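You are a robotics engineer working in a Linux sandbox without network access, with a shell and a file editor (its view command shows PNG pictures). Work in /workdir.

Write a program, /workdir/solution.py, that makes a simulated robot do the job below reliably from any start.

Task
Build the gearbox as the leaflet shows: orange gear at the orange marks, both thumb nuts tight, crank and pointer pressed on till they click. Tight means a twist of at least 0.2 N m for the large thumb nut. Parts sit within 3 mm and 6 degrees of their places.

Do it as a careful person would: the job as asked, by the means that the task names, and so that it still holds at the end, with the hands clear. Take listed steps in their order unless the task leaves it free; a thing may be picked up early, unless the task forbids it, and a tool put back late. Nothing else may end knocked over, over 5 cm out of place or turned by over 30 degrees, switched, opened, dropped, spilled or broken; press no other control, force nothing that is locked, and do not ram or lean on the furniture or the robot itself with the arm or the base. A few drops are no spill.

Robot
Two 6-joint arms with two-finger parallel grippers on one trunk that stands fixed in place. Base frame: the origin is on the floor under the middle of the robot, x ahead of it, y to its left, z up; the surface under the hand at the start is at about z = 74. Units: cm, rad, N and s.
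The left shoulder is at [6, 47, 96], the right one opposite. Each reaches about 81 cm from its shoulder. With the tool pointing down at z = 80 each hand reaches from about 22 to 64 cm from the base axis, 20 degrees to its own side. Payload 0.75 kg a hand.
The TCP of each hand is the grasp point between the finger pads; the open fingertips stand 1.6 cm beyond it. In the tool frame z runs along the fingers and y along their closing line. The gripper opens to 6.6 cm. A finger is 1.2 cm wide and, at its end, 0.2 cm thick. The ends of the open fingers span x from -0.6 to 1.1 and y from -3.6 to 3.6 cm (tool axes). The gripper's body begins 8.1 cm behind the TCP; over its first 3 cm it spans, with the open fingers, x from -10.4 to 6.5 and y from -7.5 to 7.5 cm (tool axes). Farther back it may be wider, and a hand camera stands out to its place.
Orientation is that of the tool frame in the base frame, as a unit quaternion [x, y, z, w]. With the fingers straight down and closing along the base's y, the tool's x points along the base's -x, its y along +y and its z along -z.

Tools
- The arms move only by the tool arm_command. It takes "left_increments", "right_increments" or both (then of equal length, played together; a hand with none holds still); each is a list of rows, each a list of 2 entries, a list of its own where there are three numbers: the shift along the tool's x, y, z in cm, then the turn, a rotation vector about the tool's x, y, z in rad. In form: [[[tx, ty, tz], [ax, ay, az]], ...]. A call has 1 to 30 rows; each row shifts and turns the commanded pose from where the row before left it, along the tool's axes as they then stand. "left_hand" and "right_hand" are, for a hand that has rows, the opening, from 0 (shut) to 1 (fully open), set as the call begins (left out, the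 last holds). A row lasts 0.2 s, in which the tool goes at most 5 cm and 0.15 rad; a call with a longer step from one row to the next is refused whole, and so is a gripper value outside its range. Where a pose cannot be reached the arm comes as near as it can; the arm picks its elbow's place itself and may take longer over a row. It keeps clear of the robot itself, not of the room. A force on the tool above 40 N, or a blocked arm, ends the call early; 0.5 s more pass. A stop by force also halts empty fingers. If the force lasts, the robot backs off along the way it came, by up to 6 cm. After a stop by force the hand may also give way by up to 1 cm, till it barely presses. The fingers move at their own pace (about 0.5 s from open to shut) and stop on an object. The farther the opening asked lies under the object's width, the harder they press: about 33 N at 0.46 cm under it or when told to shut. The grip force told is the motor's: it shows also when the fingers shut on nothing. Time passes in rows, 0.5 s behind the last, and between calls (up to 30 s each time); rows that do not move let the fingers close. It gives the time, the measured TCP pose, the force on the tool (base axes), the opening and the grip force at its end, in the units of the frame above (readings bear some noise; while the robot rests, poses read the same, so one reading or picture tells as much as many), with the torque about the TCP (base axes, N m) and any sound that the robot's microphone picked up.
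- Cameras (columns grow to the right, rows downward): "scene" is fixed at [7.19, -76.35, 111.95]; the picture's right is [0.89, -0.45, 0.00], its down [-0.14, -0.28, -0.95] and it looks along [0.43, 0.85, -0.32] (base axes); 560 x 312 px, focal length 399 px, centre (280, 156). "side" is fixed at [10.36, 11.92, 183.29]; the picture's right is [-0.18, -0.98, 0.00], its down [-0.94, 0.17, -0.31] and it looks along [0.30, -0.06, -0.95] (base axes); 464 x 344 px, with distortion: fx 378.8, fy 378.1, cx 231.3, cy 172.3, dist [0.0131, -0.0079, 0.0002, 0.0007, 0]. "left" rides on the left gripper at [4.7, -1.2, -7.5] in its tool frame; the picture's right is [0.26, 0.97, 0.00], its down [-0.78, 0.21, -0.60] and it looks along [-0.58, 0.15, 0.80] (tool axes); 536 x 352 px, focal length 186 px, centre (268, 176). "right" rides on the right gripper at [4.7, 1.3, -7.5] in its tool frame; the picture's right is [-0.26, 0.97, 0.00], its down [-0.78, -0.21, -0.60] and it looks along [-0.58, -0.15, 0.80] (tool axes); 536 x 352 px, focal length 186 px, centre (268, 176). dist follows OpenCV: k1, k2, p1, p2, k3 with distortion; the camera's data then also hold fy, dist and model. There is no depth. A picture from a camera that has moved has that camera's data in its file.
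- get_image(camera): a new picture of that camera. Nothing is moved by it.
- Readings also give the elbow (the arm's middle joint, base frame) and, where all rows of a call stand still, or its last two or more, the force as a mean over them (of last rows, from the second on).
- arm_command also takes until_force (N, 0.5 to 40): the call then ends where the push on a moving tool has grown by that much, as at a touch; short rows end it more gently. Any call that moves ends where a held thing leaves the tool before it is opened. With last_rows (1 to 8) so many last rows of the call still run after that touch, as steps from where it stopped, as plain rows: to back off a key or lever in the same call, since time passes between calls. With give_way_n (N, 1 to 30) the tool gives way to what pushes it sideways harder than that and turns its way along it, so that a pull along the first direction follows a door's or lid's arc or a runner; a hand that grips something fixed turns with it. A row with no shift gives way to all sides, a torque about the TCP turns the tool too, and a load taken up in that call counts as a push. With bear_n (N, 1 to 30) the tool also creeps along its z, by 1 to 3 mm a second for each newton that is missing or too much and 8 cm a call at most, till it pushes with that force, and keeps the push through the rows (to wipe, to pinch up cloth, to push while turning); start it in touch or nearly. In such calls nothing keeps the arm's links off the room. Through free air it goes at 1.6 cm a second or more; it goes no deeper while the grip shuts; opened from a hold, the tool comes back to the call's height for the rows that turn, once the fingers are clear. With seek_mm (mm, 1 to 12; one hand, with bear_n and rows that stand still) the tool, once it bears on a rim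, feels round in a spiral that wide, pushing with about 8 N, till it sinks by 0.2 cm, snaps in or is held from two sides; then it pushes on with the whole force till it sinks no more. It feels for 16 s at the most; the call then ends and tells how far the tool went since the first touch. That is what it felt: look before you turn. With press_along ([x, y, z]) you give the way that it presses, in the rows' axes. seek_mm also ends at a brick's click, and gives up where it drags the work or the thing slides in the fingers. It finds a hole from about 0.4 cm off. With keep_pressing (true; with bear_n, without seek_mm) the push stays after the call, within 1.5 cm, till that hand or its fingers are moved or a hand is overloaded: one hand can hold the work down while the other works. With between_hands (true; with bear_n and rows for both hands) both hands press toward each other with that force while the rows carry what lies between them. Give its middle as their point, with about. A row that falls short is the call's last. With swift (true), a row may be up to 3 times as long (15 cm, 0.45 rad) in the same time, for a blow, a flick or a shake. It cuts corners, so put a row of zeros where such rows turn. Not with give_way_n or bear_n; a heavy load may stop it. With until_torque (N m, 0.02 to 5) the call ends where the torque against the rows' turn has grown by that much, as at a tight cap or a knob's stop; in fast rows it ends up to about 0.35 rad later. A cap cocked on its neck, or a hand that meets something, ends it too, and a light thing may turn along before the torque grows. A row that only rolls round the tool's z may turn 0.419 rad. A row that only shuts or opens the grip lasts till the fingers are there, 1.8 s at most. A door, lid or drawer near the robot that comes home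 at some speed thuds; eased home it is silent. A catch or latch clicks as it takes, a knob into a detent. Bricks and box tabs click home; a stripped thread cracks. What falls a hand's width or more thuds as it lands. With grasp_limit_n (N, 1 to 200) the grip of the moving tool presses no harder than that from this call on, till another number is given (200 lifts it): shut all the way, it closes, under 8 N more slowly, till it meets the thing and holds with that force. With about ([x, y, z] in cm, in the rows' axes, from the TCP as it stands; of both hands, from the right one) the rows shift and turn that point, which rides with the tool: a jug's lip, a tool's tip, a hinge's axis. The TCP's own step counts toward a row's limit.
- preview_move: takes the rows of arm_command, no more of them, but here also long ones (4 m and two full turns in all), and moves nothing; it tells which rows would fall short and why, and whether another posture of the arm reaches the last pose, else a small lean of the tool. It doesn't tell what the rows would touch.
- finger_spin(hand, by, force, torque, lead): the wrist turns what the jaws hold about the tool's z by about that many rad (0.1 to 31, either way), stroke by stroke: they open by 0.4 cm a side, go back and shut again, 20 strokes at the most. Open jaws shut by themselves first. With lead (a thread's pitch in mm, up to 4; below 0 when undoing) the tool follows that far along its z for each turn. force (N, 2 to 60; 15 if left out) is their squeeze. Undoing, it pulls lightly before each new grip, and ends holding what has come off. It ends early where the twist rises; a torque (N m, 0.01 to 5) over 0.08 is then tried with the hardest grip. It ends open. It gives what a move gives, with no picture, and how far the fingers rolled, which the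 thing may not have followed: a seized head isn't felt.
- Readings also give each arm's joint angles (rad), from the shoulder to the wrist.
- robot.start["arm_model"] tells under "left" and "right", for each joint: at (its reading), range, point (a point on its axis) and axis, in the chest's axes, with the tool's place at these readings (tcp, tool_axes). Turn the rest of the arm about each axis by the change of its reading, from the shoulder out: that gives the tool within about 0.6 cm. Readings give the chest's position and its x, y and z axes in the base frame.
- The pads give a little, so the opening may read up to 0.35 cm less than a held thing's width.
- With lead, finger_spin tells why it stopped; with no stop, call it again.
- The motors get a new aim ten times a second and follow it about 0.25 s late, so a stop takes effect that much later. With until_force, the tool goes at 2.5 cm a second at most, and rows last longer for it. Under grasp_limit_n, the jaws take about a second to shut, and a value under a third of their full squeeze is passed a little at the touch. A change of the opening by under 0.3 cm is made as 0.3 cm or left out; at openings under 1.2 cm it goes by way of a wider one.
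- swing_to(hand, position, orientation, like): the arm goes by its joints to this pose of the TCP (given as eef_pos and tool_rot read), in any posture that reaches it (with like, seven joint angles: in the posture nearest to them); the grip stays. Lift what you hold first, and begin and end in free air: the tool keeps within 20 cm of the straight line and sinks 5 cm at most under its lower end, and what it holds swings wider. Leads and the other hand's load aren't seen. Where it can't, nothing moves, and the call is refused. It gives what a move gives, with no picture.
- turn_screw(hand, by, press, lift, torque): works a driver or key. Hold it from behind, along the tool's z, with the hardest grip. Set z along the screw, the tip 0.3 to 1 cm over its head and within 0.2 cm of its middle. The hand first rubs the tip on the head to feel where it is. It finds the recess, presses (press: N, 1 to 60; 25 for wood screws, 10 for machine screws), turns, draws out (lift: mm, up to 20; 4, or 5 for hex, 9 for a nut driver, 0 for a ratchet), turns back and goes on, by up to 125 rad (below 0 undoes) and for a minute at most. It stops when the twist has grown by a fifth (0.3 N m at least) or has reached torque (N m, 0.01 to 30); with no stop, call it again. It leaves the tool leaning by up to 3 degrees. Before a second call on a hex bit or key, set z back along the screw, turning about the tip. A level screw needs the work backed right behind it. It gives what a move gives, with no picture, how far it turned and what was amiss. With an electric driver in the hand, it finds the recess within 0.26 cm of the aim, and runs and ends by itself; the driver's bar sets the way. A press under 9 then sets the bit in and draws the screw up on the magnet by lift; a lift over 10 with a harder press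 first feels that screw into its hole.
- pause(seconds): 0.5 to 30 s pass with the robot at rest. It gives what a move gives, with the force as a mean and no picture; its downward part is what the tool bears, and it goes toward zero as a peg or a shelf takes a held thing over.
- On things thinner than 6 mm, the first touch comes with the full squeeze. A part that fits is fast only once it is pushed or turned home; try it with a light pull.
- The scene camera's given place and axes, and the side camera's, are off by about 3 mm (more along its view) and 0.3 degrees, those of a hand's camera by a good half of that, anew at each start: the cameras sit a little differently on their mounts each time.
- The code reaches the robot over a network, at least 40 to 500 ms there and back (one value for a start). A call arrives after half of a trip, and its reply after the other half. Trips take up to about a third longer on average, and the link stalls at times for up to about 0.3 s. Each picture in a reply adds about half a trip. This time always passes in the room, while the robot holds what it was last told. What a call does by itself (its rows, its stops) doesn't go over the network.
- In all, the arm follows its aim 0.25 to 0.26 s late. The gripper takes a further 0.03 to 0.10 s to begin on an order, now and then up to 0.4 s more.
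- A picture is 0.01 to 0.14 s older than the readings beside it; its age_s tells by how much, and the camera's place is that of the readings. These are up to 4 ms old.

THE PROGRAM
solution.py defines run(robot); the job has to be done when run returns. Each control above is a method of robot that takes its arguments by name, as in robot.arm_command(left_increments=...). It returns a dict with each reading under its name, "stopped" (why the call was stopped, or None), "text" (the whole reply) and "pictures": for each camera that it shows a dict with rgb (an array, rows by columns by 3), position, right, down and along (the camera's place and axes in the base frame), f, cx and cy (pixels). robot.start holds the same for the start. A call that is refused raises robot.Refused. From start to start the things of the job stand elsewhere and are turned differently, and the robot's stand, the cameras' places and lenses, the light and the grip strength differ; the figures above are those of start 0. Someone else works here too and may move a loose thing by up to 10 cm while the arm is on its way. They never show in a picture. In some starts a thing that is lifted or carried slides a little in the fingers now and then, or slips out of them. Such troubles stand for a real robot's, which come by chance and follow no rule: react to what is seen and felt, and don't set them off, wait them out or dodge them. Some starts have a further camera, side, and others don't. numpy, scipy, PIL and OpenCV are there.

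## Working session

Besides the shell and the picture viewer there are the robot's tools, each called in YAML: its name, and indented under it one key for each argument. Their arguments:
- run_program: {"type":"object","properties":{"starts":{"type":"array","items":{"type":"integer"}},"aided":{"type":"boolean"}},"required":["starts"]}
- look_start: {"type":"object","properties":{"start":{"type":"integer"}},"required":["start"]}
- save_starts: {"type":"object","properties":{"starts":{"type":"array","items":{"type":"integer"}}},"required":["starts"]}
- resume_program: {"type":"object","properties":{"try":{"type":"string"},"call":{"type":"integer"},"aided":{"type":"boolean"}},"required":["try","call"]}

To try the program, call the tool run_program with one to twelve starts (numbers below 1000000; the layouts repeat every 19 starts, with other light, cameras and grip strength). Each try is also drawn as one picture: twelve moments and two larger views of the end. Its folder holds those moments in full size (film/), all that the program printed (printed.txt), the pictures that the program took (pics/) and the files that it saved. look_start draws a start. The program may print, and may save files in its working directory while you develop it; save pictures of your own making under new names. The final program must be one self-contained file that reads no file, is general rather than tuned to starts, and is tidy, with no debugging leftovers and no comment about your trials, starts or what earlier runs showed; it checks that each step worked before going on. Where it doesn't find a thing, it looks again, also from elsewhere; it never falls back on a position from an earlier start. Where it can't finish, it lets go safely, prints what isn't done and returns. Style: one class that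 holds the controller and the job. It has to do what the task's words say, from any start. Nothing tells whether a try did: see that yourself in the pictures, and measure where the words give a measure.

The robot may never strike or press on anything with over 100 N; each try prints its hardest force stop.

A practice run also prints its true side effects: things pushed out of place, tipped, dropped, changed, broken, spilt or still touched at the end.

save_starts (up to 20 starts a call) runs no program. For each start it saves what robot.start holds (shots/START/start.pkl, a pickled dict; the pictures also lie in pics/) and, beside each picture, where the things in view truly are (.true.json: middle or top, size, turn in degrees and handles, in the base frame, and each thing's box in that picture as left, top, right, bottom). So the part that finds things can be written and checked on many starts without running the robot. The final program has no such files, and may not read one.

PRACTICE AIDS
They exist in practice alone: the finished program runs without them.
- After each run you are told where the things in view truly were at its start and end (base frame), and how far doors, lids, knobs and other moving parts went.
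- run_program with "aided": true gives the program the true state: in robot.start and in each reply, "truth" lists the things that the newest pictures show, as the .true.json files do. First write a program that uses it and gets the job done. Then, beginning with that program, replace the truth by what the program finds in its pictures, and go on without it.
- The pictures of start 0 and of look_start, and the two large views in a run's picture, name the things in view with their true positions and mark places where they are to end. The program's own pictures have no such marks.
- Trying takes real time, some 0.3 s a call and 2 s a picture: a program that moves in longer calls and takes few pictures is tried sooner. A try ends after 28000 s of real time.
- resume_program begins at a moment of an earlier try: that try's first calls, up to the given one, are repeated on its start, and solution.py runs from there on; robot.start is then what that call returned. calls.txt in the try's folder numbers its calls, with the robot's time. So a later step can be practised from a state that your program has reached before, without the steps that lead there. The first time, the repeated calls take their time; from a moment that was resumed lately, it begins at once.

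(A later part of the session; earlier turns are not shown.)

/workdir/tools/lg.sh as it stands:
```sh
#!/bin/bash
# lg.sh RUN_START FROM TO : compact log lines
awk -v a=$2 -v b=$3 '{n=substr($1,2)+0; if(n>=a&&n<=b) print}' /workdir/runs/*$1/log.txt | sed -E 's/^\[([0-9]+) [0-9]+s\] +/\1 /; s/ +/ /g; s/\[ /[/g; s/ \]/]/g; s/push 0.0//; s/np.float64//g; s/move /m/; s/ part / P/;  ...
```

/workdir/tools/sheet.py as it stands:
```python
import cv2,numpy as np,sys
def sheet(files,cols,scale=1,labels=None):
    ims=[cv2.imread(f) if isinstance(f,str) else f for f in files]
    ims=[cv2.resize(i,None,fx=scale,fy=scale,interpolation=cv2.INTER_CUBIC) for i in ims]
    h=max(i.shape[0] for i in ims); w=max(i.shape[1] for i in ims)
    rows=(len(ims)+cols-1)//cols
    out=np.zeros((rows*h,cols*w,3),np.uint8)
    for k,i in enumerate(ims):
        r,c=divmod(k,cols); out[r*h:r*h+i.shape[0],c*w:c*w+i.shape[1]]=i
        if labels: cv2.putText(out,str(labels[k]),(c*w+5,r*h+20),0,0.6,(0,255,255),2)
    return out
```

```bash
cd /workdir; cat tools/hooks.py; cat src/b_shapes.py; cat tools/ov.py
```

```text
from off import *
import os
import builtins
def _print(*a,**k):
    if 'file' not in k and getattr(Dev,'me',None): Dev.me.log('PRINT',*a)
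    builtins.print(*a,**k)
gb.print=_print
class Dev(GearboxBuilder):
    def __init__(s,robot):
        super().__init__(robot); s.ncall=0; s.npic=0; s.truth={}; s.moves=[]; s.t0=time.time(); s.open_log(); s.keep(robot.start)
    def open_log(s): Dev.me=s; s.f=open('log.txt','a'); os.makedirs('ov',exist_ok=True)
    def log(s,*a): print(f'[{s.ncall} {s.reply["time"]:.0f}s]',*a,file=s.f,flush=True)
    def keep(s,r):
        if r.get('truth'):
            s.truth=r['truth']; A=s.__dict__.setdefault('seen',[])
            for t in s.truth: A[:]=[u for u in A if u['name']!=t['name'] or np.linalg.norm(np.subtract(u['centre'],t['centre']))>1]+[t]
    def call(s,tool,**k):
        r=super().call(tool,**k); s.ncall+=1; s.keep(r)
        extra={a:b for a,b in r.items() if not any(a.startswith(p) for p in('left_','right_','chest','left joints','right joints')) and a not in('time','text','pictures','truth','stopped','stops so far') and len(a)<36}
        if r['stopped'] or extra or 'out of reach' in r['text'] or tool not in('arm_command','swing_to'): s.log('  !!',tool,r['stopped'],extra,'OUT OF REACH'*('out of reach' in r['text']))
        return r
    def follow(s,hand,path,opening=None,**o):
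        e=hand.error[:6]+hand.error[6:]; r=super().follow(hand,path,opening,**o)
        goal=links(hand.shoulder,np.array(path[-1])-e)[0]; at=links(hand.shoulder,hand.joints)[0]
        extra=''
        if hand.held and s.base.pose is not None:
            B=inverse(s.pose_of(s.base))@s.pose_of(hand.held); extra=f'part {B[:3,3].round(2)} {B[:2,2].round(2)}'
        elif np.any(o.get('push',0)): extra=f'tip {apply(inverse(s.pose_of(s.base))@s.pose_of(hand),FINGERTIP).round(2)}'
        if getattr(s,'nut',None) and np.any(o.get('push',0)):
            extra+=f' twist {hand.twist} dq6 {(joints_for(hand.shoulder,hand.command)[0]-hand.joints)[5]:.3f} open {hand.opening}'
            if len(path)<5:
                s.keep(s.robot.get_image(camera=hand.name)); s.ncall+=1; t=s.true_of(s.nut); bt=s.true_of(s.base)
                extra+=f' nut {t and (t["yaw"],t["centre"])} base {bt and bt["yaw"]}'
        s.log(f'  move {hand.name[0]} n={len(path)} err',((at-goal)[:3,3]*10).round(1),'F',hand.force.round(0),'push',np.linalg.norm(o.get('push',0)),extra)
        return r
    def photograph(s,hand):
        real=s.robot.get_image
        def spy(**k): r=real(**k); s.keep(r); s.raw=r['pictures'][hand.name]; return r
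        class P: get_image=staticmethod(spy)
        rb=s.robot; s.robot=P
        try: v=super().photograph(hand)
        finally: s.robot=rb
        s.ncall+=1; s.npic+=1; v.raw=s.raw['rgb'][:v.free.shape[0]].copy(); v.gain=hand.gain.copy(); return v
    def look(s,hand):
        v=super().look(hand); cv2.imwrite(f'ov/{s.ncall:04d}.jpg',overlay(s,v),[1,88])
        s.log(f'  look {hand.name[0]}',' '.join(f'{t.name[:4]}:{t.support:.1f}' for t in s.in_view(v,32) if t.support is not None and (t.support<.75 or t is hand.held)))
        return v
    def inspect(s,kind,place,shift=0.):
        before=s.missing(kind); s.got=[]; state=pickle.dumps({k:v for k,v in s.__dict__.items() if k not in('robot','f','raw','reply','got')}); t0=time.process_time(); super().inspect(kind,place,shift)
        os.makedirs('insp',exist_ok=True); pickle.dump(dict(state=state,name=before[0].name,place=place,views=[pack(v) for v in s.got],truth=s.seen if hasattr(s,'seen') else [],hands={h.name:h.error for h in s.hands}),open(f'insp/{s.ncall:04d}.pkl','wb')); s.got=None
        s.log('INSPECT',before[0].name,place.round(1),'->',[(apply(s.pose_of(p),kind.centre).round(1).tolist(),round(np.degrees(tilt_of(p.pose))),round(p.found.value,2),p.found.rests,p.support and round(p.support,2)) for p in before if p.pose is not None].__repr__().replace('np.float64',''))
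    def view_of(s,*a,**k):
        v=super().view_of(*a,**k)
        if getattr(s,'got',None) is not None: s.got.append(v)
        return v
    def candidates(s,views,kind):
        C=super().candidates(views,kind); s.log('CAND',s.missing(kind)[0].name,[(c.centre[:2].round().astype(int).tolist(),round(float(sum(list(c.values.values())[:3])),2)) for c in C[:len(s.missing(kind))+5]])
        if len(views)>8 and not os.path.exists('survey.pkl'): pickle.dump(dict(state=pickle.dumps({k:v for k,v in s.__dict__.items() if k not in('robot','f','raw','reply','got')}),views=[pack(v) for v in views],truth=getattr(s,'seen',[])),open('survey.pkl','wb'))
        return C
    def report(s):
        out=[]
        for name,L in groups(s).items():
            for t in [t for t in getattr(s,'seen',[]) if t['name']==name]:
                E=[(np.linalg.norm((apply(s.pose_of(p),p.shape.centre)-t['centre'])[:2]),k) for k,p in enumerate(L) if p.pose is not None]
                d,k=min(E,default=(9,0)); p=L[k]
                if d>2.5: out.append(f'MISSING {name} {t["centre"]} t{t["tilt"]}')
                elif p is not s.base and (d>.9 or abs(np.degrees(tilt_of(p.pose))-t['tilt'])>7 or abs(apply(p.pose,p.shape.centre)[2]-t['centre'][2])>.6): out.append(f'OFF {name} {(apply(p.pose,p.shape.centre)-t["centre"]).round(1)} tilt {np.degrees(tilt_of(p.pose)):.0f}/{t["tilt"]}')
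        s.log('REPORT',out,'cpu',round(time.process_time())); print(out,'calls',s.ncall,'cpu',round(time.process_time()),'missing',[p.name for p in s.missing()],'leaflet',s.leaflet is not None)
    def take(s,part,plan):
        s.log('TAKE',part.name,plan.hand.name,'cost',round(plan.cost,2),'grip',np.degrees(plan.grip.tilt).round(),'final',plan.final,'at',apply(s.pose_of(part),part.shape.centre).round(1),'tilt',round(np.degrees(tilt_of(s.pose_of(part)))))
        super().take(part,plan); G=plan.grip.frame@part.pose; s.log('  in hand',G[:3,3].round(2),G[:2,2].round(2),'open',plan.hand.opening)
    def refit(s,view,part,poses):
        a=part.pose; super().refit(view,part,poses); s.log('  REFIT',part.name,(part.pose-a)[:3,3].round(2),np.degrees(turn_vector(part.pose[:3,:3]@a[:3,:3].T)).round())
    def work(s,put,aim,twist,wiggle,*a,**k):
        s.log('  work',twist,round(wiggle,2)); return super().work(put,aim,twist,wiggle,*a,**k)
    def seat_bearing(s,b,seat): s.tell(b,'BEFORE SEAT'); super().seat_bearing(b,seat)
    def tamp(s,plan,place,forces,wiggle=0.):
        s.log('  TAMP',list(forces),wiggle,'tilt',round(np.degrees(np.arccos(-plan.like[2,2])))); super().tamp(plan,place,forces,wiggle)
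    def plan_strokes(s,nut,seat):
        S=super().plan_strokes(nut,seat); s.log('strokes',S.hand.name,np.degrees([S.grip.tilt,S.first,S.sweep]).round()); s.nut=nut; return S
    def lose(s,part): s.log('LOSE',part.name); super().lose(part)
    def let_go(s,put,*a,**k): s.tell(put.part,'RELEASE'); super().let_go(put,*a,**k)
    def done(s,step): return any(p.seat is not None and np.allclose(p.seat,step.seat,atol=.1) for p in step.parts)
    def stayed_on_seat(s,put):
        lost=put.part.pose is None; r=super().stayed_on_seat(put); s.log('RETRY',put.part.name,'lost',lost,'stayed',r); return r
    def run_steps(s,until=99,only=None):
        import traceback
        try:
            for k,step in enumerate(s.steps()[:until]):
                if s.done(step) or only and k not in only: continue
                n=s.ncall; s.log('=== STEP',k,step.parts[0].name); s.nut=None; s.fit(step)
                p=[p for p in step.parts if p.seat is step.seat][0]; s.tell(p,f'DONE {k} in {s.ncall-n} calls sup {p.support and round(float(p.support),2)}'); s.save(f's{k+1}')
        except Exception: s.log(traceback.format_exc()); print('FAILED step',k,traceback.format_exc()[-200:])
    def other(s,cam,tag=''):
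        r=s.robot.get_image(camera=cam); s.ncall+=1; s.keep(r); P=r['pictures'][cam]; cv2.imwrite(f'ov/{s.ncall:04d}_{cam}.jpg',P['rgb'][...,::-1],[1,92]); return P
    def true_of(s,part):
        name=[n for n,L in groups(s).items() if any(p is part for p in L)]
        T=[t for t in s.truth if name and t['name']==name[0]]
        if not T: return None
        c=apply(s.pose_of(part),part.shape.centre); t=min(T,key=lambda t:np.linalg.norm(c-t['centre']))
        return t
    def tell(s,part,tag=''):
        t=s.true_of(part); P=s.pose_of(part); B=inverse(s.pose_of(s.base))@P
        s.log(tag,part.name,'in base',B[:3,3].round(2),'axis',B[:2,2].round(3),'| est',apply(P,part.shape.centre).round(2),'| true',t and (t['centre'],t['tilt'],t['foot_top_z']))
    def save(s,name):
        d={k:v for k,v in s.__dict__.items() if k not in('robot','f','raw','got')}; pickle.dump(d,open(f'{name}.pkl','wb')); s.log('SAVED',name,s.ncall)
    @classmethod
    def load(c,robot,path):
        s=c.__new__(c); s.__dict__.update(pickle.load(open(path,'rb'))); s.robot=robot; s.open_log(); return s
def pack(v): return dict(hand=v.hand.name,joints=v.joints,camera=v.camera,raw=v.raw,gain=v.gain,f=v.f,centre=v.centre,free=np.packbits(v.free>0),shape=v.free.shape)
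def unpack(b,d):
    v=Record(hand=[h for h in b.hands if h.name==d['hand']][0],joints=d['joints'],camera=d['camera'],rgb=(d['raw'][:d['shape'][0]]*d['gain']).astype(np.float32),f=d['f'],centre=d['centre'])
    v.maps=colour_maps(v.rgb); v.masks=colour_masks(v); v.free=(np.unpackbits(d['free'])[:d['shape'][0]*d['shape'][1]].reshape(d['shape'])*255).astype(np.uint8); return v


# ---------------------------------------------------------------- the gripper and the parts

WIDEST = 6.6
TIP_HALF = .49
DECK = 2.15
POCKETS = (-6., -2., 2., 6.)
STUDS = (-10.2, 10.2)
STUD_TOP = 9.9
THREAD = .2 / (2 * np.pi)
ROUND = np.radians(np.arange(0, 360, 10))
LEAFLET, LEAFLET_LEAN = (42., 29.7), .42
TILTS = np.radians([0, 8, 15, 22, 29, 36, 42, 47, 52])
ANY_TILTS = np.r_[TILTS, np.radians([60, 70, 80, 95, 110, -25, -45, -60, -75, -95])]


def finger(side, opening):
    """The solids of a finger: its tapering end, its bow and its root."""
    def section(left, right, inner, outer, z):
        return rectangle(left, right, side * (opening / 2 + inner), side * (opening / 2 + outer)), z
    return [solid('dark', section(-.13, .85, 0, .19, 1.61), section(-2.2, 2.12, .54, 2.73, -4.5)),
            solid('dark', section(-2.2, 2.4, .1, 2.7, -4.5), section(-2.2, 3.2, .1, 2.9, -5.5),
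                  section(-2.2, 2.6, .1, 3., -6.5)),
            solid('dark', section(-2.2, 2.6, .1, 3., -6.3), section(-2.2, 2.2, .1, 4.2, -8.1))]


HAND_BODY = [prism(None, rectangle(-3.5, 3.5, -7.5, 7.5), -12., -8.1),
             prism(None, rectangle(-10.4, -3, -2.6, 2.6), -14., -8.1),
             prism(None, rectangle(2.9, 6.5, -3.1, 3.1), -11., -6.5),
             cylinder(None, 4.2, -22., -12., count=8)]
HAND_CORNERS = np.vstack([part.points for part in HAND_BODY])
TRUNK = (12., 19.5)


def grips(points, width, headings=(0.,), tilts=TILTS, cost=0., axes=np.eye(3)):
    """Tool frames in a part's frame, with the lowest corner of the fingertips at the level of a point.

    The points, headings and tilts are in the given axes (rows), of which the third is up.
    """
    found = []
    for point in points:
        for heading in headings:
            for tilt in tilts:
                rot = leaning(heading, tilt)
                along = np.clip(tilt, -.33, .33)
                place = point + UP * (TIP_HALF - abs(along)) * abs(math.sin(tilt)) - rot @ (FINGERTIP + [along, 0, 0])
                found.append(Record(frame=frame(rot=np.transpose(axes)) @ frame(place, rot), width=width, tilt=tilt, cost=cost))
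    return found


def shape(colour, edges, bulk, holds=(), rests=(), symmetry=0, teeth=None, stable=(0,), looks=None, level=.2, tumbles=()):
    """A kind of part.

    Symmetry counts its like positions about z (0: round). Rests are ways it can lie, stable those it is set down in.
    Holds are grips to fit it with, tumbles grips to turn it over with.
    """
    points = np.vstack([part.points for part in bulk])
    centre = (points.min(0) + points.max(0)) / 2
    rests = [aligning(np.array(down) / np.linalg.norm(down), -UP) for down in [-UP, *rests]]
    return Record(colour=colour, edges=edges, bulk=bulk, grips=holds, tumbles=tumbles, symmetry=symmetry, teeth=teeth,
                  rests=rests, stable=[rests[k] for k in stable], level=TABLE + level,
                  looks=looks or [part for part in edges if part.shows], points=points, cloud=cloud(bulk, .8),
                  centre=centre, radius=np.linalg.norm(points - centre, axis=1).max())


def gear_shape(colour, count, low, height, pinion):
    pitch, high = count / 8, low + .78
    core = [cylinder(colour, .472, 0, height, chamfer=.09, count=16), cylinder(colour, .736, 1.6, 5.95, count=16)]
    if pinion:
        core.append(cylinder(colour, 1.45, high, high + 1.05, count=16, sigma=np.inf))
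    tooth = np.array([(pitch + r, side * w) for r, w in ((-.4, .18), (0, .13), (.22, .06)) for side in (-1, 1)])
    teeth = [prism(colour, tooth @ about_z(2 * np.pi * k / count)[:2, :2], low, high) for k in range(count)]
    lying = [(low + .1, 0, -pitch + .2), (height - high, 0, pitch - .2)]
    return shape(colour, core + [cylinder(colour, pitch - .31, low, high)] + teeth,
                 core + [cylinder(colour, pitch + .1, low, high, count=16)],
                 grips([(0, 0, height - 1.4)], .95, tilts=ANY_TILTS), lying, stable=[2 if count < 12 else 1],
                 teeth=Record(count=count, radius=pitch + .05, level=(low + high) / 2),
                 looks=core + [cylinder(colour, pitch + .03, low, high, count=16)])


def base_shape():
    block = solid('dark', (rounded(11.7, 4.18, .4), DECK), (rounded(11.75, 4.26, .4), .45), sigma=(1, 4))
    marks = [solid('dark', (rectangle(-11.22, -7.8, side * 1.98, side * 3.66), DECK), sign=-1, shows='orange')
             for side in (-1, 1)]
    studs = [cylinder(None, .42, DECK, STUD_TOP, (x, 0), count=8) for x in STUDS]
    return shape('dark', [block] + marks, [prism('dark', rectangle(-11.7, 11.7, -4.2, 4.2), .1, DECK)] + studs, symmetry=1, level=.1)


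def bearing_shape():
    seal = [solid('seal', (ring(1.13), .8)), solid('seal', (ring(.67), .8), sign=-1)]
    return shape('seal', seal, [cylinder(None, 1.3, 0, .8, count=12)], grips([(0, 0, .5)], 2.6), level=.7)


def sleeve_shape():
    body = [cylinder('dark', .79, 0, 5, chamfer=.05)]
    return shape('dark', body, [cylinder('dark', .79, 0, 5, count=12)], grips([(0, 0, 3.3)], 1.6, tilts=ANY_TILTS), [(1, 0, 0)])


def bridge_shape():
    holes = [(ring(1.33, (x, 0)), 1.) for x in POCKETS] + [(ring(.44, (x, 0)), 1.) for x in STUDS]
    edges = [solid('white', (rounded(11.62, 1.81, .43), 1.))] + [solid('white', hole, sign=-1, sigma=2) for hole in holes]
    return shape('white', edges, [prism('white', rectangle(-11.6, 11.6, -1.8, 1.8), 0, 1)],
                 grips([(0, 0, .1)], 3.6, tilts=TILTS[:7]) + grips([(-4, 0, .1), (4, 0, .1)], 3.6, tilts=TILTS[:6], cost=3),
                 symmetry=2, level=1.1)


def nut_shape():
    body = cylinder('blue', 1.31, 0, 1.3, chamfer=.08, sigma=1.5)
    return shape('blue', [body, solid('blue', (ring(.55), 1.3), sign=-1)], [cylinder('blue', 1.31, 0, 1.3, count=12)],
                 grips([(0, 0, .3)], 2.65), [(1, 0, 0)])


def crank_shape():
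    arm = np.vstack([ring(.7, count=16), ring(.66, (2.41, 0), 16)])
    parts = [cylinder('orange', .94, 0, 1.59, chamfer=.05), prism('orange', arm, 1.15, 1.57),
             cylinder('dark', .61, 1.57, 3.73, (2.41, 0), chamfer=.06)]
    sides = [(0, side, .11) for side in (-1, 1)]
    holds = grips([(0, 0, .4)], 1.9, (0, np.pi), TILTS[:6])
    holds += grips([(1.06, 0, .8)], 4.05, (np.pi / 2, -np.pi / 2), np.r_[TILTS, np.radians([58, 65, 78, 90, -45, -52, -58, -65, -78, -90])])
    return shape('orange', parts, parts, holds, sides + [(1.15, 0, -2.15), (-2.13, 0, 2.7)], symmetry=1, stable=(1, 2))


def pointer_shape():
    parts = [cylinder('red', .937, 0, 1.58, chamfer=.04), prism('red', np.vstack([ring(.937), [2.57, 0]]), 1.2, 1.58)]
    holds = grips([(0, 0, .45)], 1.9, np.radians([0, 20, -20, 180, 160, 200]))
    flanks = [np.array([math.cos(1.2), side * math.sin(1.2), 0]) for side in (1, -1)]
    tumbles = grips([(0, 0, -.8)], 1.9, ROUND[::3], (-.35, .5), axes=DOWN)
    for down in flanks:
        axes = [UP, np.cross(UP, down), -down]
        tumbles += grips([(.3, 0, -.35)], 1.9, [0], (-.3, -.15), axes=axes) + grips([(.3, 0, -.35)], 1.9, [np.pi], [.25], 1., axes)
    return shape('red', parts, parts, holds, [UP, (1.2, 0, -1.63), *flanks], symmetry=1, tumbles=tumbles)
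import sys,cv2,glob,numpy as np
from sheet import sheet
run=glob.glob(f'/workdir/runs/{sys.argv[1]}*')[0]; a=sys.argv[2:]
crop=(236,60,836,460); cols=2; sc=1
while not a[0].isdigit():
    o=a.pop(0)
    if o=='full': crop=None; sc=.6
    elif o=='small': cols=3; sc=.7
    elif o.startswith('c='): crop=tuple(map(int,o[2:].split(',')))
    elif o.startswith('s='): sc=float(o[2:])
    elif o.startswith('n='): cols=int(o[2:])
ims=[cv2.imread(glob.glob(f'{run}/ov/{int(n):04d}*.jpg')[0]) for n in a]
if crop: ims=[i[crop[1]:crop[3],crop[0]:crop[2]] for i in ims]
cv2.imwrite('/workdir/view/a.png',sheet(ims,cols,sc,a))
```

```bash
cd /workdir; tools/lg.sh 029_start81 505 640 130
```

```text
505 look r 
505 DONE 10 in 36 calls sup 0.97 bridge in base [0.09 0.01 7.17] axis [-0 -0.001] | est [45.84 0.31 81.68] | true ([45.9, 1.3, 81.
505 SAVED s11 505
505 === STEP 11 bearing
505 TAKE bearing right cost 2.88 grip 29.0 final True at [43.4 -29 75.3] tilt 0
506 mr n=2 e[0 -0.4 0.6] F [0 1 -2]  
507 mr n=21 e[1.3 -0.1 -0.9] F [1 1 1]  
508 look r slee:0.1 brid:0.6
509 mr n=7 e[-0.6 1.1 -2] F [-1 -1 1]  
510 look r yell:0.7 gree:0.7 slee:0.0
511 mr n=3 e[-0.5 1.6 -1.8] F [-1 -0 2]  
512 mr n=2 e[0.5 0.3 -0.8] F [1 1 -2]  
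513 look r slee:0.1
515 mr n=7 e[0.4 -0.4 -0.7] F [1 0 -2]  P[29.56 -1.79 3.3] [-0 -0]
516 look r slee:0.1 bear:1.0
516 in hand [-0.01 -0.02 0.06] [0 -0] open 2.46
517 mr n=26 e[-4.2 -0.9 -5.5] F [-4 -6 -0]  P[-5.9 -0.51 11.57] [-0.01 0.01]
518 look r bear:1.0
519 mr n=3 e[-0.5 -1.6 -2.7] F [1 2 1]  P[-5.69 -0.13 10.4] [-0 0]
520 look r bear:1.0
521 mr n=2 e[-0.9 -0.4 -1.8] F [1 1 -0]  P[-5.82 -0.16 10.49] [0 -0]
522 look r bear:1.0
523 mr n=2 e[0.3 -1.2 -1.7] F [-1 -0 -0]  P[-5.74 -0.04 10.5] [0 -0]
524 look r cran:0.7 bear:1.0
525 mr n=2 e[-1.5 0 -0.4] F [-3 -5 -1]  P[-5.84 -0.22 10.63] [0 -0]
526 look r bear:1.0
527 mr n=3 e[0.8 -1 -0.6] F [-5 -5 0]  P[-5.72 0.03 10.29] [-0 -0]
528 mr n=3 e[0.9 1.3 1.1] F [1 1 6]  P[-6 0.03 10.15] [0.01 -0.01]
528 work 0.0 0.09
529 mr n=17 e[-0.5 -1.2 -0.3] F [-4 -6 2] push 2.0 P[-5.7 -0.1 10.08] [-0.01 0]
530 mr n=2 e[1.3 1.2 5.6] F [1 1 -1]  P[-5.96 0.1 10.58] [0 -0.01]
530 work 0.0 0.18
531 mr n=17 e[-2.8 -1.6 -4.3] F [-1 -1 0] push 2.0 P[-5.63 -0.34 10.13] [-0.01 0]
532 mr n=3 e[-0.5 0 1.1] F [-2 -2 -0]  P[-5.84 -0.11 10.13] [0 0]
533 look r bear:1.0
534 mr n=3 e[-0.4 -2.1 2.4] F [-3 -3 5] push 4.0 P[-5.76 -0.01 10.07] [-0.01 -0.01]
535 mr n=3 e[-1.3 -3 2.5] F [-3 -3 6] push 4.908964316702806 P[-5.77 -0.11 10.04] [-0.01 -0]
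536 mr n=3 e[-1.4 -4.5 1.7] F [-0 2 9] push 8.408964316702807 P[-5.69 -0.03 9.93] [-0.02 -0.01]
537 mr n=3 e[-0.6 -3.3 2.7] F [-3 -4 9] push 9.120951684511567 P[-5.87 0.05 9.92] [-0.02 -0.01]
538 mr n=3 e[-2.5 -6.2 1] F [0 1 15] push 12.620951684511567 P[-5.54 -0.19 9.75] [-0.03 0.01]
539 mr n=4 e[0 -2.7 2.2] F [-2 -4 13] push 13.093811289500698 P[-5.94 0.18 9.68] [-0.01 -0.01]
540 mr n=3 e[-0.6 -2.2 2.3] F [0 0 16] push 13.95482392813763 P[-6 0.03 9.62] [-0.01 -0.01]
541 mr n=3 e[-2.4 -5.7 2.5] F [-2 -1 16] push 14.81632886036756 P[-5.57 -0.18 9.59] [-0.03 0]
542 mr n=4 e[0 -2.8 -2.2] F [-1 0 18] push 18.316328860367562 P[-5.91 0.17 9.09] [-0.02 -0.01]
543 mr n=3 e[-1.1 -5.1 -0.2] F [1 3 19] push 17.59443179346284 P[-5.66 -0.03 8.8] [-0.02 -0.01]
544 mr n=4 e[-0.2 -3 1.1] F [-1 -1 17] push 17.598183205644478 P[-5.9 0.08 8.62] [-0.01 -0.01]
545 mr n=3 e[-0.2 -2 0.6] F [0 1 18] push 18.04636291192214 P[-6 0.04 8.53] [-0.02 -0.01]
546 look r oran:0.6 bear:0.1
546 REFIT bearing [-0.84 0 -0.08] [0 -38 -0]
547 mr n=4 e[-0.5 0.1 2.3] F [6 10 11] push 15.046362911922142 P[-5.99 -0.03 8.95] [0.52 -0.31]
547 work 0 0.1
548 mr n=9 e[-3.1 -2.5 -1.2] F [5 8 10] push 15.046362911922142 P[-5.68 -0.29 8.8] [0.51 -0.3]
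549 mr n=4 e[-0.4 -0.7 2.2] F [-3 -2 15] push 15.355685407000953 P[-6.07 0.12 8.72] [0.52 -0.31]
549 work 0 0.1
550 mr n=9 e[-3.6 -4 -0.5] F [2 1 14] push 15.355685407000953 P[-5.67 -0.21 8.64] [0.5 -0.3]
551 mr n=4 e[-1.3 -0.6 1.8] F [-0 -0 16] push 15.900634613736415 P[-6.16 0.13 8.53] [0.52 -0.31]
552 mr n=3 e[-1.7 -2.4 2.5] F [-0 -0 17] push 16.596755461162743 P[-5.89 0.03 8.48] [0.52 -0.31]
552 work 0 0.1
553 mr n=9 e[-3.7 -4.2 -0.7] F [0 0 16] push 16.596755461162743 P[-5.64 -0.18 8.39] [0.5 -0.29]
554 mr n=4 e[-2.4 -3.5 1.2] F [-2 -2 24] push 17.20210586006752 P[-5.84 0.02 8.21] [0.51 -0.3]
555 mr n=3 e[-1.8 -2.8 3.2] F [-4 -6 22] push 17.682038306178484 P[-5.93 0.08 8.24] [0.51 -0.31]
555 work 0 0.1
556 mr n=9 e[-3.8 -4.6 0.2] F [1 0 17] push 17.682038306178484 P[-5.7 -0.12 8.24] [0.5 -0.3]
557 mr n=4 e[-2.6 -3.6 2.4] F [-2 -2 32] push 21.182038306178484 P[-5.84 0.01 8.18] [0.51 -0.31]
557 work 0 0.1
558 mr n=9 e[-3.9 -4.8 0.5] F [3 4 19] push 21.182038306178484 P[-5.68 -0.12 8.21] [0.5 -0.3]
559 mr n=4 e[-3.2 -3.9 2.1] F [-1 -2 29] push 22.0 P[-5.78 -0.04 8.14] [0.5 -0.31]
559 work 0 0.1
560 mr n=9 e[-4 -4.7 0.6] F [1 3 22] push 22.0 P[-5.68 -0.13 8.18] [0.5 -0.3]
561 mr n=4 e[-2.3 -3.4 2.7] F [-3 -1 34] push 22.0 P[-5.85 0.04 8.16] [0.51 -0.3]
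561 work 0 0.1
562 mr n=9 e[-3.9 -4.7 0.2] F [6 6 20] push 22.0 P[-5.69 -0.13 8.16] [0.5 -0.3]
563 look r base:0.7 oran:0.5 slee:0.4 brid:0.6 bear:0.1
563 REFIT bearing [-0.66 0 -0.68] [0 -46 -0]
563 RELEASE bearing in base [-6.02 0.03 9.16] axis [0.862 -0.484] | est [45.74 6.07 83.22] | true ([45.6, 6.6, 83.7], 3, [83.3, 84
564 mr n=2 e[-0.5 -0.5 2] F [0 -1 -2]  P[-5.96 -0.01 9.36] [0.86 -0.49]
566 mr n=3 e[-0.6 -1.1 -0.2] F [1 0 -1]  
567 look r base:0.7 oran:0.7 bear:0.1
567 BEFORE SEAT bearing in base [-5.97 -0 9.35] axis [0.86 -0.489] | est [45.7 6.01 83.4] | true ([45.8, 7.1, 83.7], 2, [83.3, 84.
568 mr n=27 e[0.8 -2 -0.3] F [3 1 0]  
569 ml n=25 e[0.1 -0.7 4.3] F [-1 1 4]  
570 look l slee:0.7
570 TAMP [12.0, 22.0] 0.1 tilt 54
571 ml n=3 e[1.6 -3.4 10.2] F [-2 3 7]  
572 look l oran:0.5 slee:0.7
573 ml n=3 e[1.5 -2.7 9.7] F [-1 1 10]  
574 look l oran:0.6 slee:0.7
575 ml n=6 e[0.7 -1.9 11.4] F [-2 2 15] push 2.0 tip [-5.86 -0.21 10.76]
576 ml n=4 e[-6 3.8 -0.9] F [5 2 30] push 12.0 tip [-6.06 -1.03 10.56]
576 work 0 0.1
577 ml n=9 e[-4.9 -2.1 -0.1] F [-1 -0 16] push 12.0 tip [-5.75 -0.87 10.67]
578 ml n=4 e[-66.9 7.2 -82.1] F [-0 1 1] push 22.0 tip [-6.07 -8.26 2.33]
578 work 0 0.1
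579 !! arm_command stopped in row 4 (left hand): the force on the tool passed its limit at 54 N (the readings are from after the s
579 ml n=9 e[-56 2.1 -19.4] F [3 -2 2] push 22.0 tip [-5.95 -6.36 0.72]
580 ml n=4 e[-0.1 0.2 0] F [3 -3 2]  
581 ml n=2 e[-3.1 1.9 -2.5] F [2 -4 -2]  
581 TAMP [12.0, 22.0] 0.1 tilt 54
582 ml n=18 e[-2.5 0.4 -3.1] F [-1 -0 -2]  
583 look l oran:0.2
584 ml n=2 e[1.2 2.3 -1.6] F [1 -2 -0]  
585 look l oran:0.2 bear:0.0
586 ml n=3 e[-10.4 0.8 -14] F [-2 2 1] push 2.0 tip [-5.47 -1.66 8.18]
587 ml n=4 e[-4.7 3.7 -5.6] F [10 -2 24] push 12.0 tip [-5.64 -2.38 7.53]
587 work 0 0.1
588 ml n=9 e[-14.3 2 -1.5] F [-13 10 24] push 12.0 tip [-5.53 -2.11 7.57]
589 !! arm_command stopped in row 5 (left hand): the force on the tool passed its limit at 48 N (the readings are from after the s
589 ml n=4 e[-1.1 4.4 0.2] F [0 -1 1] push 22.0 tip [-5.71 -2.5 7.5]
590 ml n=4 e[0.2 1.1 -0.2] F [0 -1 2]  
591 ml n=2 e[-1 1.4 -3.6] F [1 -1 -1]  
592 ml n=3 e[-0.6 0.9 -3.1] F [0 -0 -1]  
593 look l oran:0.7
594 ml n=4 e[-0.6 1.1 -4.5] F [0 1 -2]  
596 ml n=9 e[0.5 -0.2 2.8] F [-1 2 4]  
597 look l oran:0.7 slee:0.7
597 TAMP [12.0, 22.0] 0.14 tilt 54
598 ml n=3 e[1.2 -2.5 8.8] F [-2 2 8]  
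599 look l 
600 ml n=3 e[2.3 -3.9 8.7] F [-2 0 6]  
601 look l oran:0.6 slee:0.6
602 ml n=6 e[0.2 -2.6 9.5] F [-1 0 15] push 2.0 tip [-5.8 -0.25 10.57]
603 ml n=4 e[-5.5 5.2 -0.9] F [6 1 30] push 12.0 tip [-6.15 -1.03 10.37]
603 work 0 0.14
604 ml n=9 e[-5 -3.2 -0] F [-3 -1 18] push 12.0 tip [-5.66 -0.86 10.49]
605 !! arm_command stopped in row 5 (left hand): the force on the tool passed its limit at 47 N (the readings are from after the s
605 ml n=4 e[-1.4 7.5 -0.4] F [0 0 1] push 22.0 tip [-6.17 -1.31 10.34]
606 ml n=4 e[0 0.3 0.7] F [0 0 1]  
607 ml n=2 e[-0.4 0.4 -4.6] F [1 -2 -2]  
607 TAMP [12.0, 22.0] 0.14 tilt 54
608 ml n=12 e[-2.9 -0.2 -2.2] F [-1 2 4]  
609 look l oran:0.6 slee:0.7
610 ml n=2 e[-2.8 -1.3 -0.7] F [-1 -0 -0]  
611 look l oran:0.5
612 ml n=3 e[-2.8 -2.9 0.6] F [-2 1 10] push 2.0 tip [-5.13 -0.8 9.67]
613 ml n=4 e[-8.3 1 -2] F [5 2 31] push 12.0 tip [-5.05 -1.84 9.36]
613 work 0 0.14
614 ml n=9 e[-7.4 -4.5 -0.9] F [-1 -2 19] push 12.0 tip [-4.88 -1.33 9.39]
615 !! arm_command stopped in row 5 (left hand): the force on the tool passed its limit at 51 N (the readings are from after the s
615 ml n=4 e[-2.3 4.2 2.9] F [-0 1 1] push 22.0 tip [-5.07 -1.81 9.57]
616 ml n=4 e[-0.1 0.4 -1.4] F [1 -1 1]  
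617 ml n=2 e[-1.6 0.7 -6.1] F [1 -1 -2]  
618 ml n=3 e[-0.3 0.2 -6] F [2 -2 -1]  
619 look l oran:0.7 bear:0.2
620 ml n=3 e[-1.6 1.6 -6.8] F [-1 -0 -2]  
622 ml n=8 e[1 -0 1.4] F [0 -0 2]  
623 look l 
623 TAMP [12.0, 22.0] 0.18 tilt 54
624 ml n=3 e[1.2 -2 7.5] F [0 -0 7]  
625 look l oran:0.6 slee:0.7
626 ml n=3 e[1.1 -2.7 7] F [-0 -1 10]  
627 look l oran:0.7
628 ml n=5 e[0.3 -2.9 8.9] F [-0 -1 14] push 2.0 tip [-5.78 -0.24 10.49]
629 ml n=4 e[-4.3 5.6 -1] F [5 2 29] push 12.0 tip [-6.15 -0.91 10.27]
629 work 0 0.18
630 ml n=9 e[-19.5 1.3 -33.3] F [-3 -1 -1] push 12.0 tip [-6.1 -2.43 7.04]
631 ml n=4 e[-52.7 10.4 -63.2] F [4 0 13] push 22.0 tip [-6.72 -8.31 0.58]
631 work 0 0.18
632 !! arm_command stopped in row 3 (left hand): the force on the tool passed its limit at 48 N (the readings are from after the s
632 ml n=9 e[-72.7 10.9 -2] F [-0 1 5] push 22.0 tip [-6.62 -8.25 0.64]
633 ml n=4 e[0.1 -0 0.1] F [-0 0 5]  
634 ml n=2 e[-2.1 0.9 -4.2] F [1 -4 -3]  
634 TAMP [12.0, 22.0] 0.18 tilt 54
635 ml n=20 e[1.6 1.8 -3.7] F [-0 -1 -1]  
636 look l oran:0.6 slee:0.7 bear:0.1
637 ml n=2 e[1.1 1.6 -4] F [1 -3 -1]  
638 look l oran:0.6 slee:0.7 bear:0.1
639 ml n=2 e[-4.3 -0.9 -2.9] F [-1 1 9] push 2.0 tip [-5.32 -0.99 9.31]
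640 ml n=4 e[-11.1 2.2 -16.6] F [8 -2 20] push 12.0 tip [-5.34 -2.37 7.53]
640 work 0 0.18
```

```bash
cd /workdir/tools; python ov.py 029_start81 526 533 546 563 567 570
```

```text
(no output)
```

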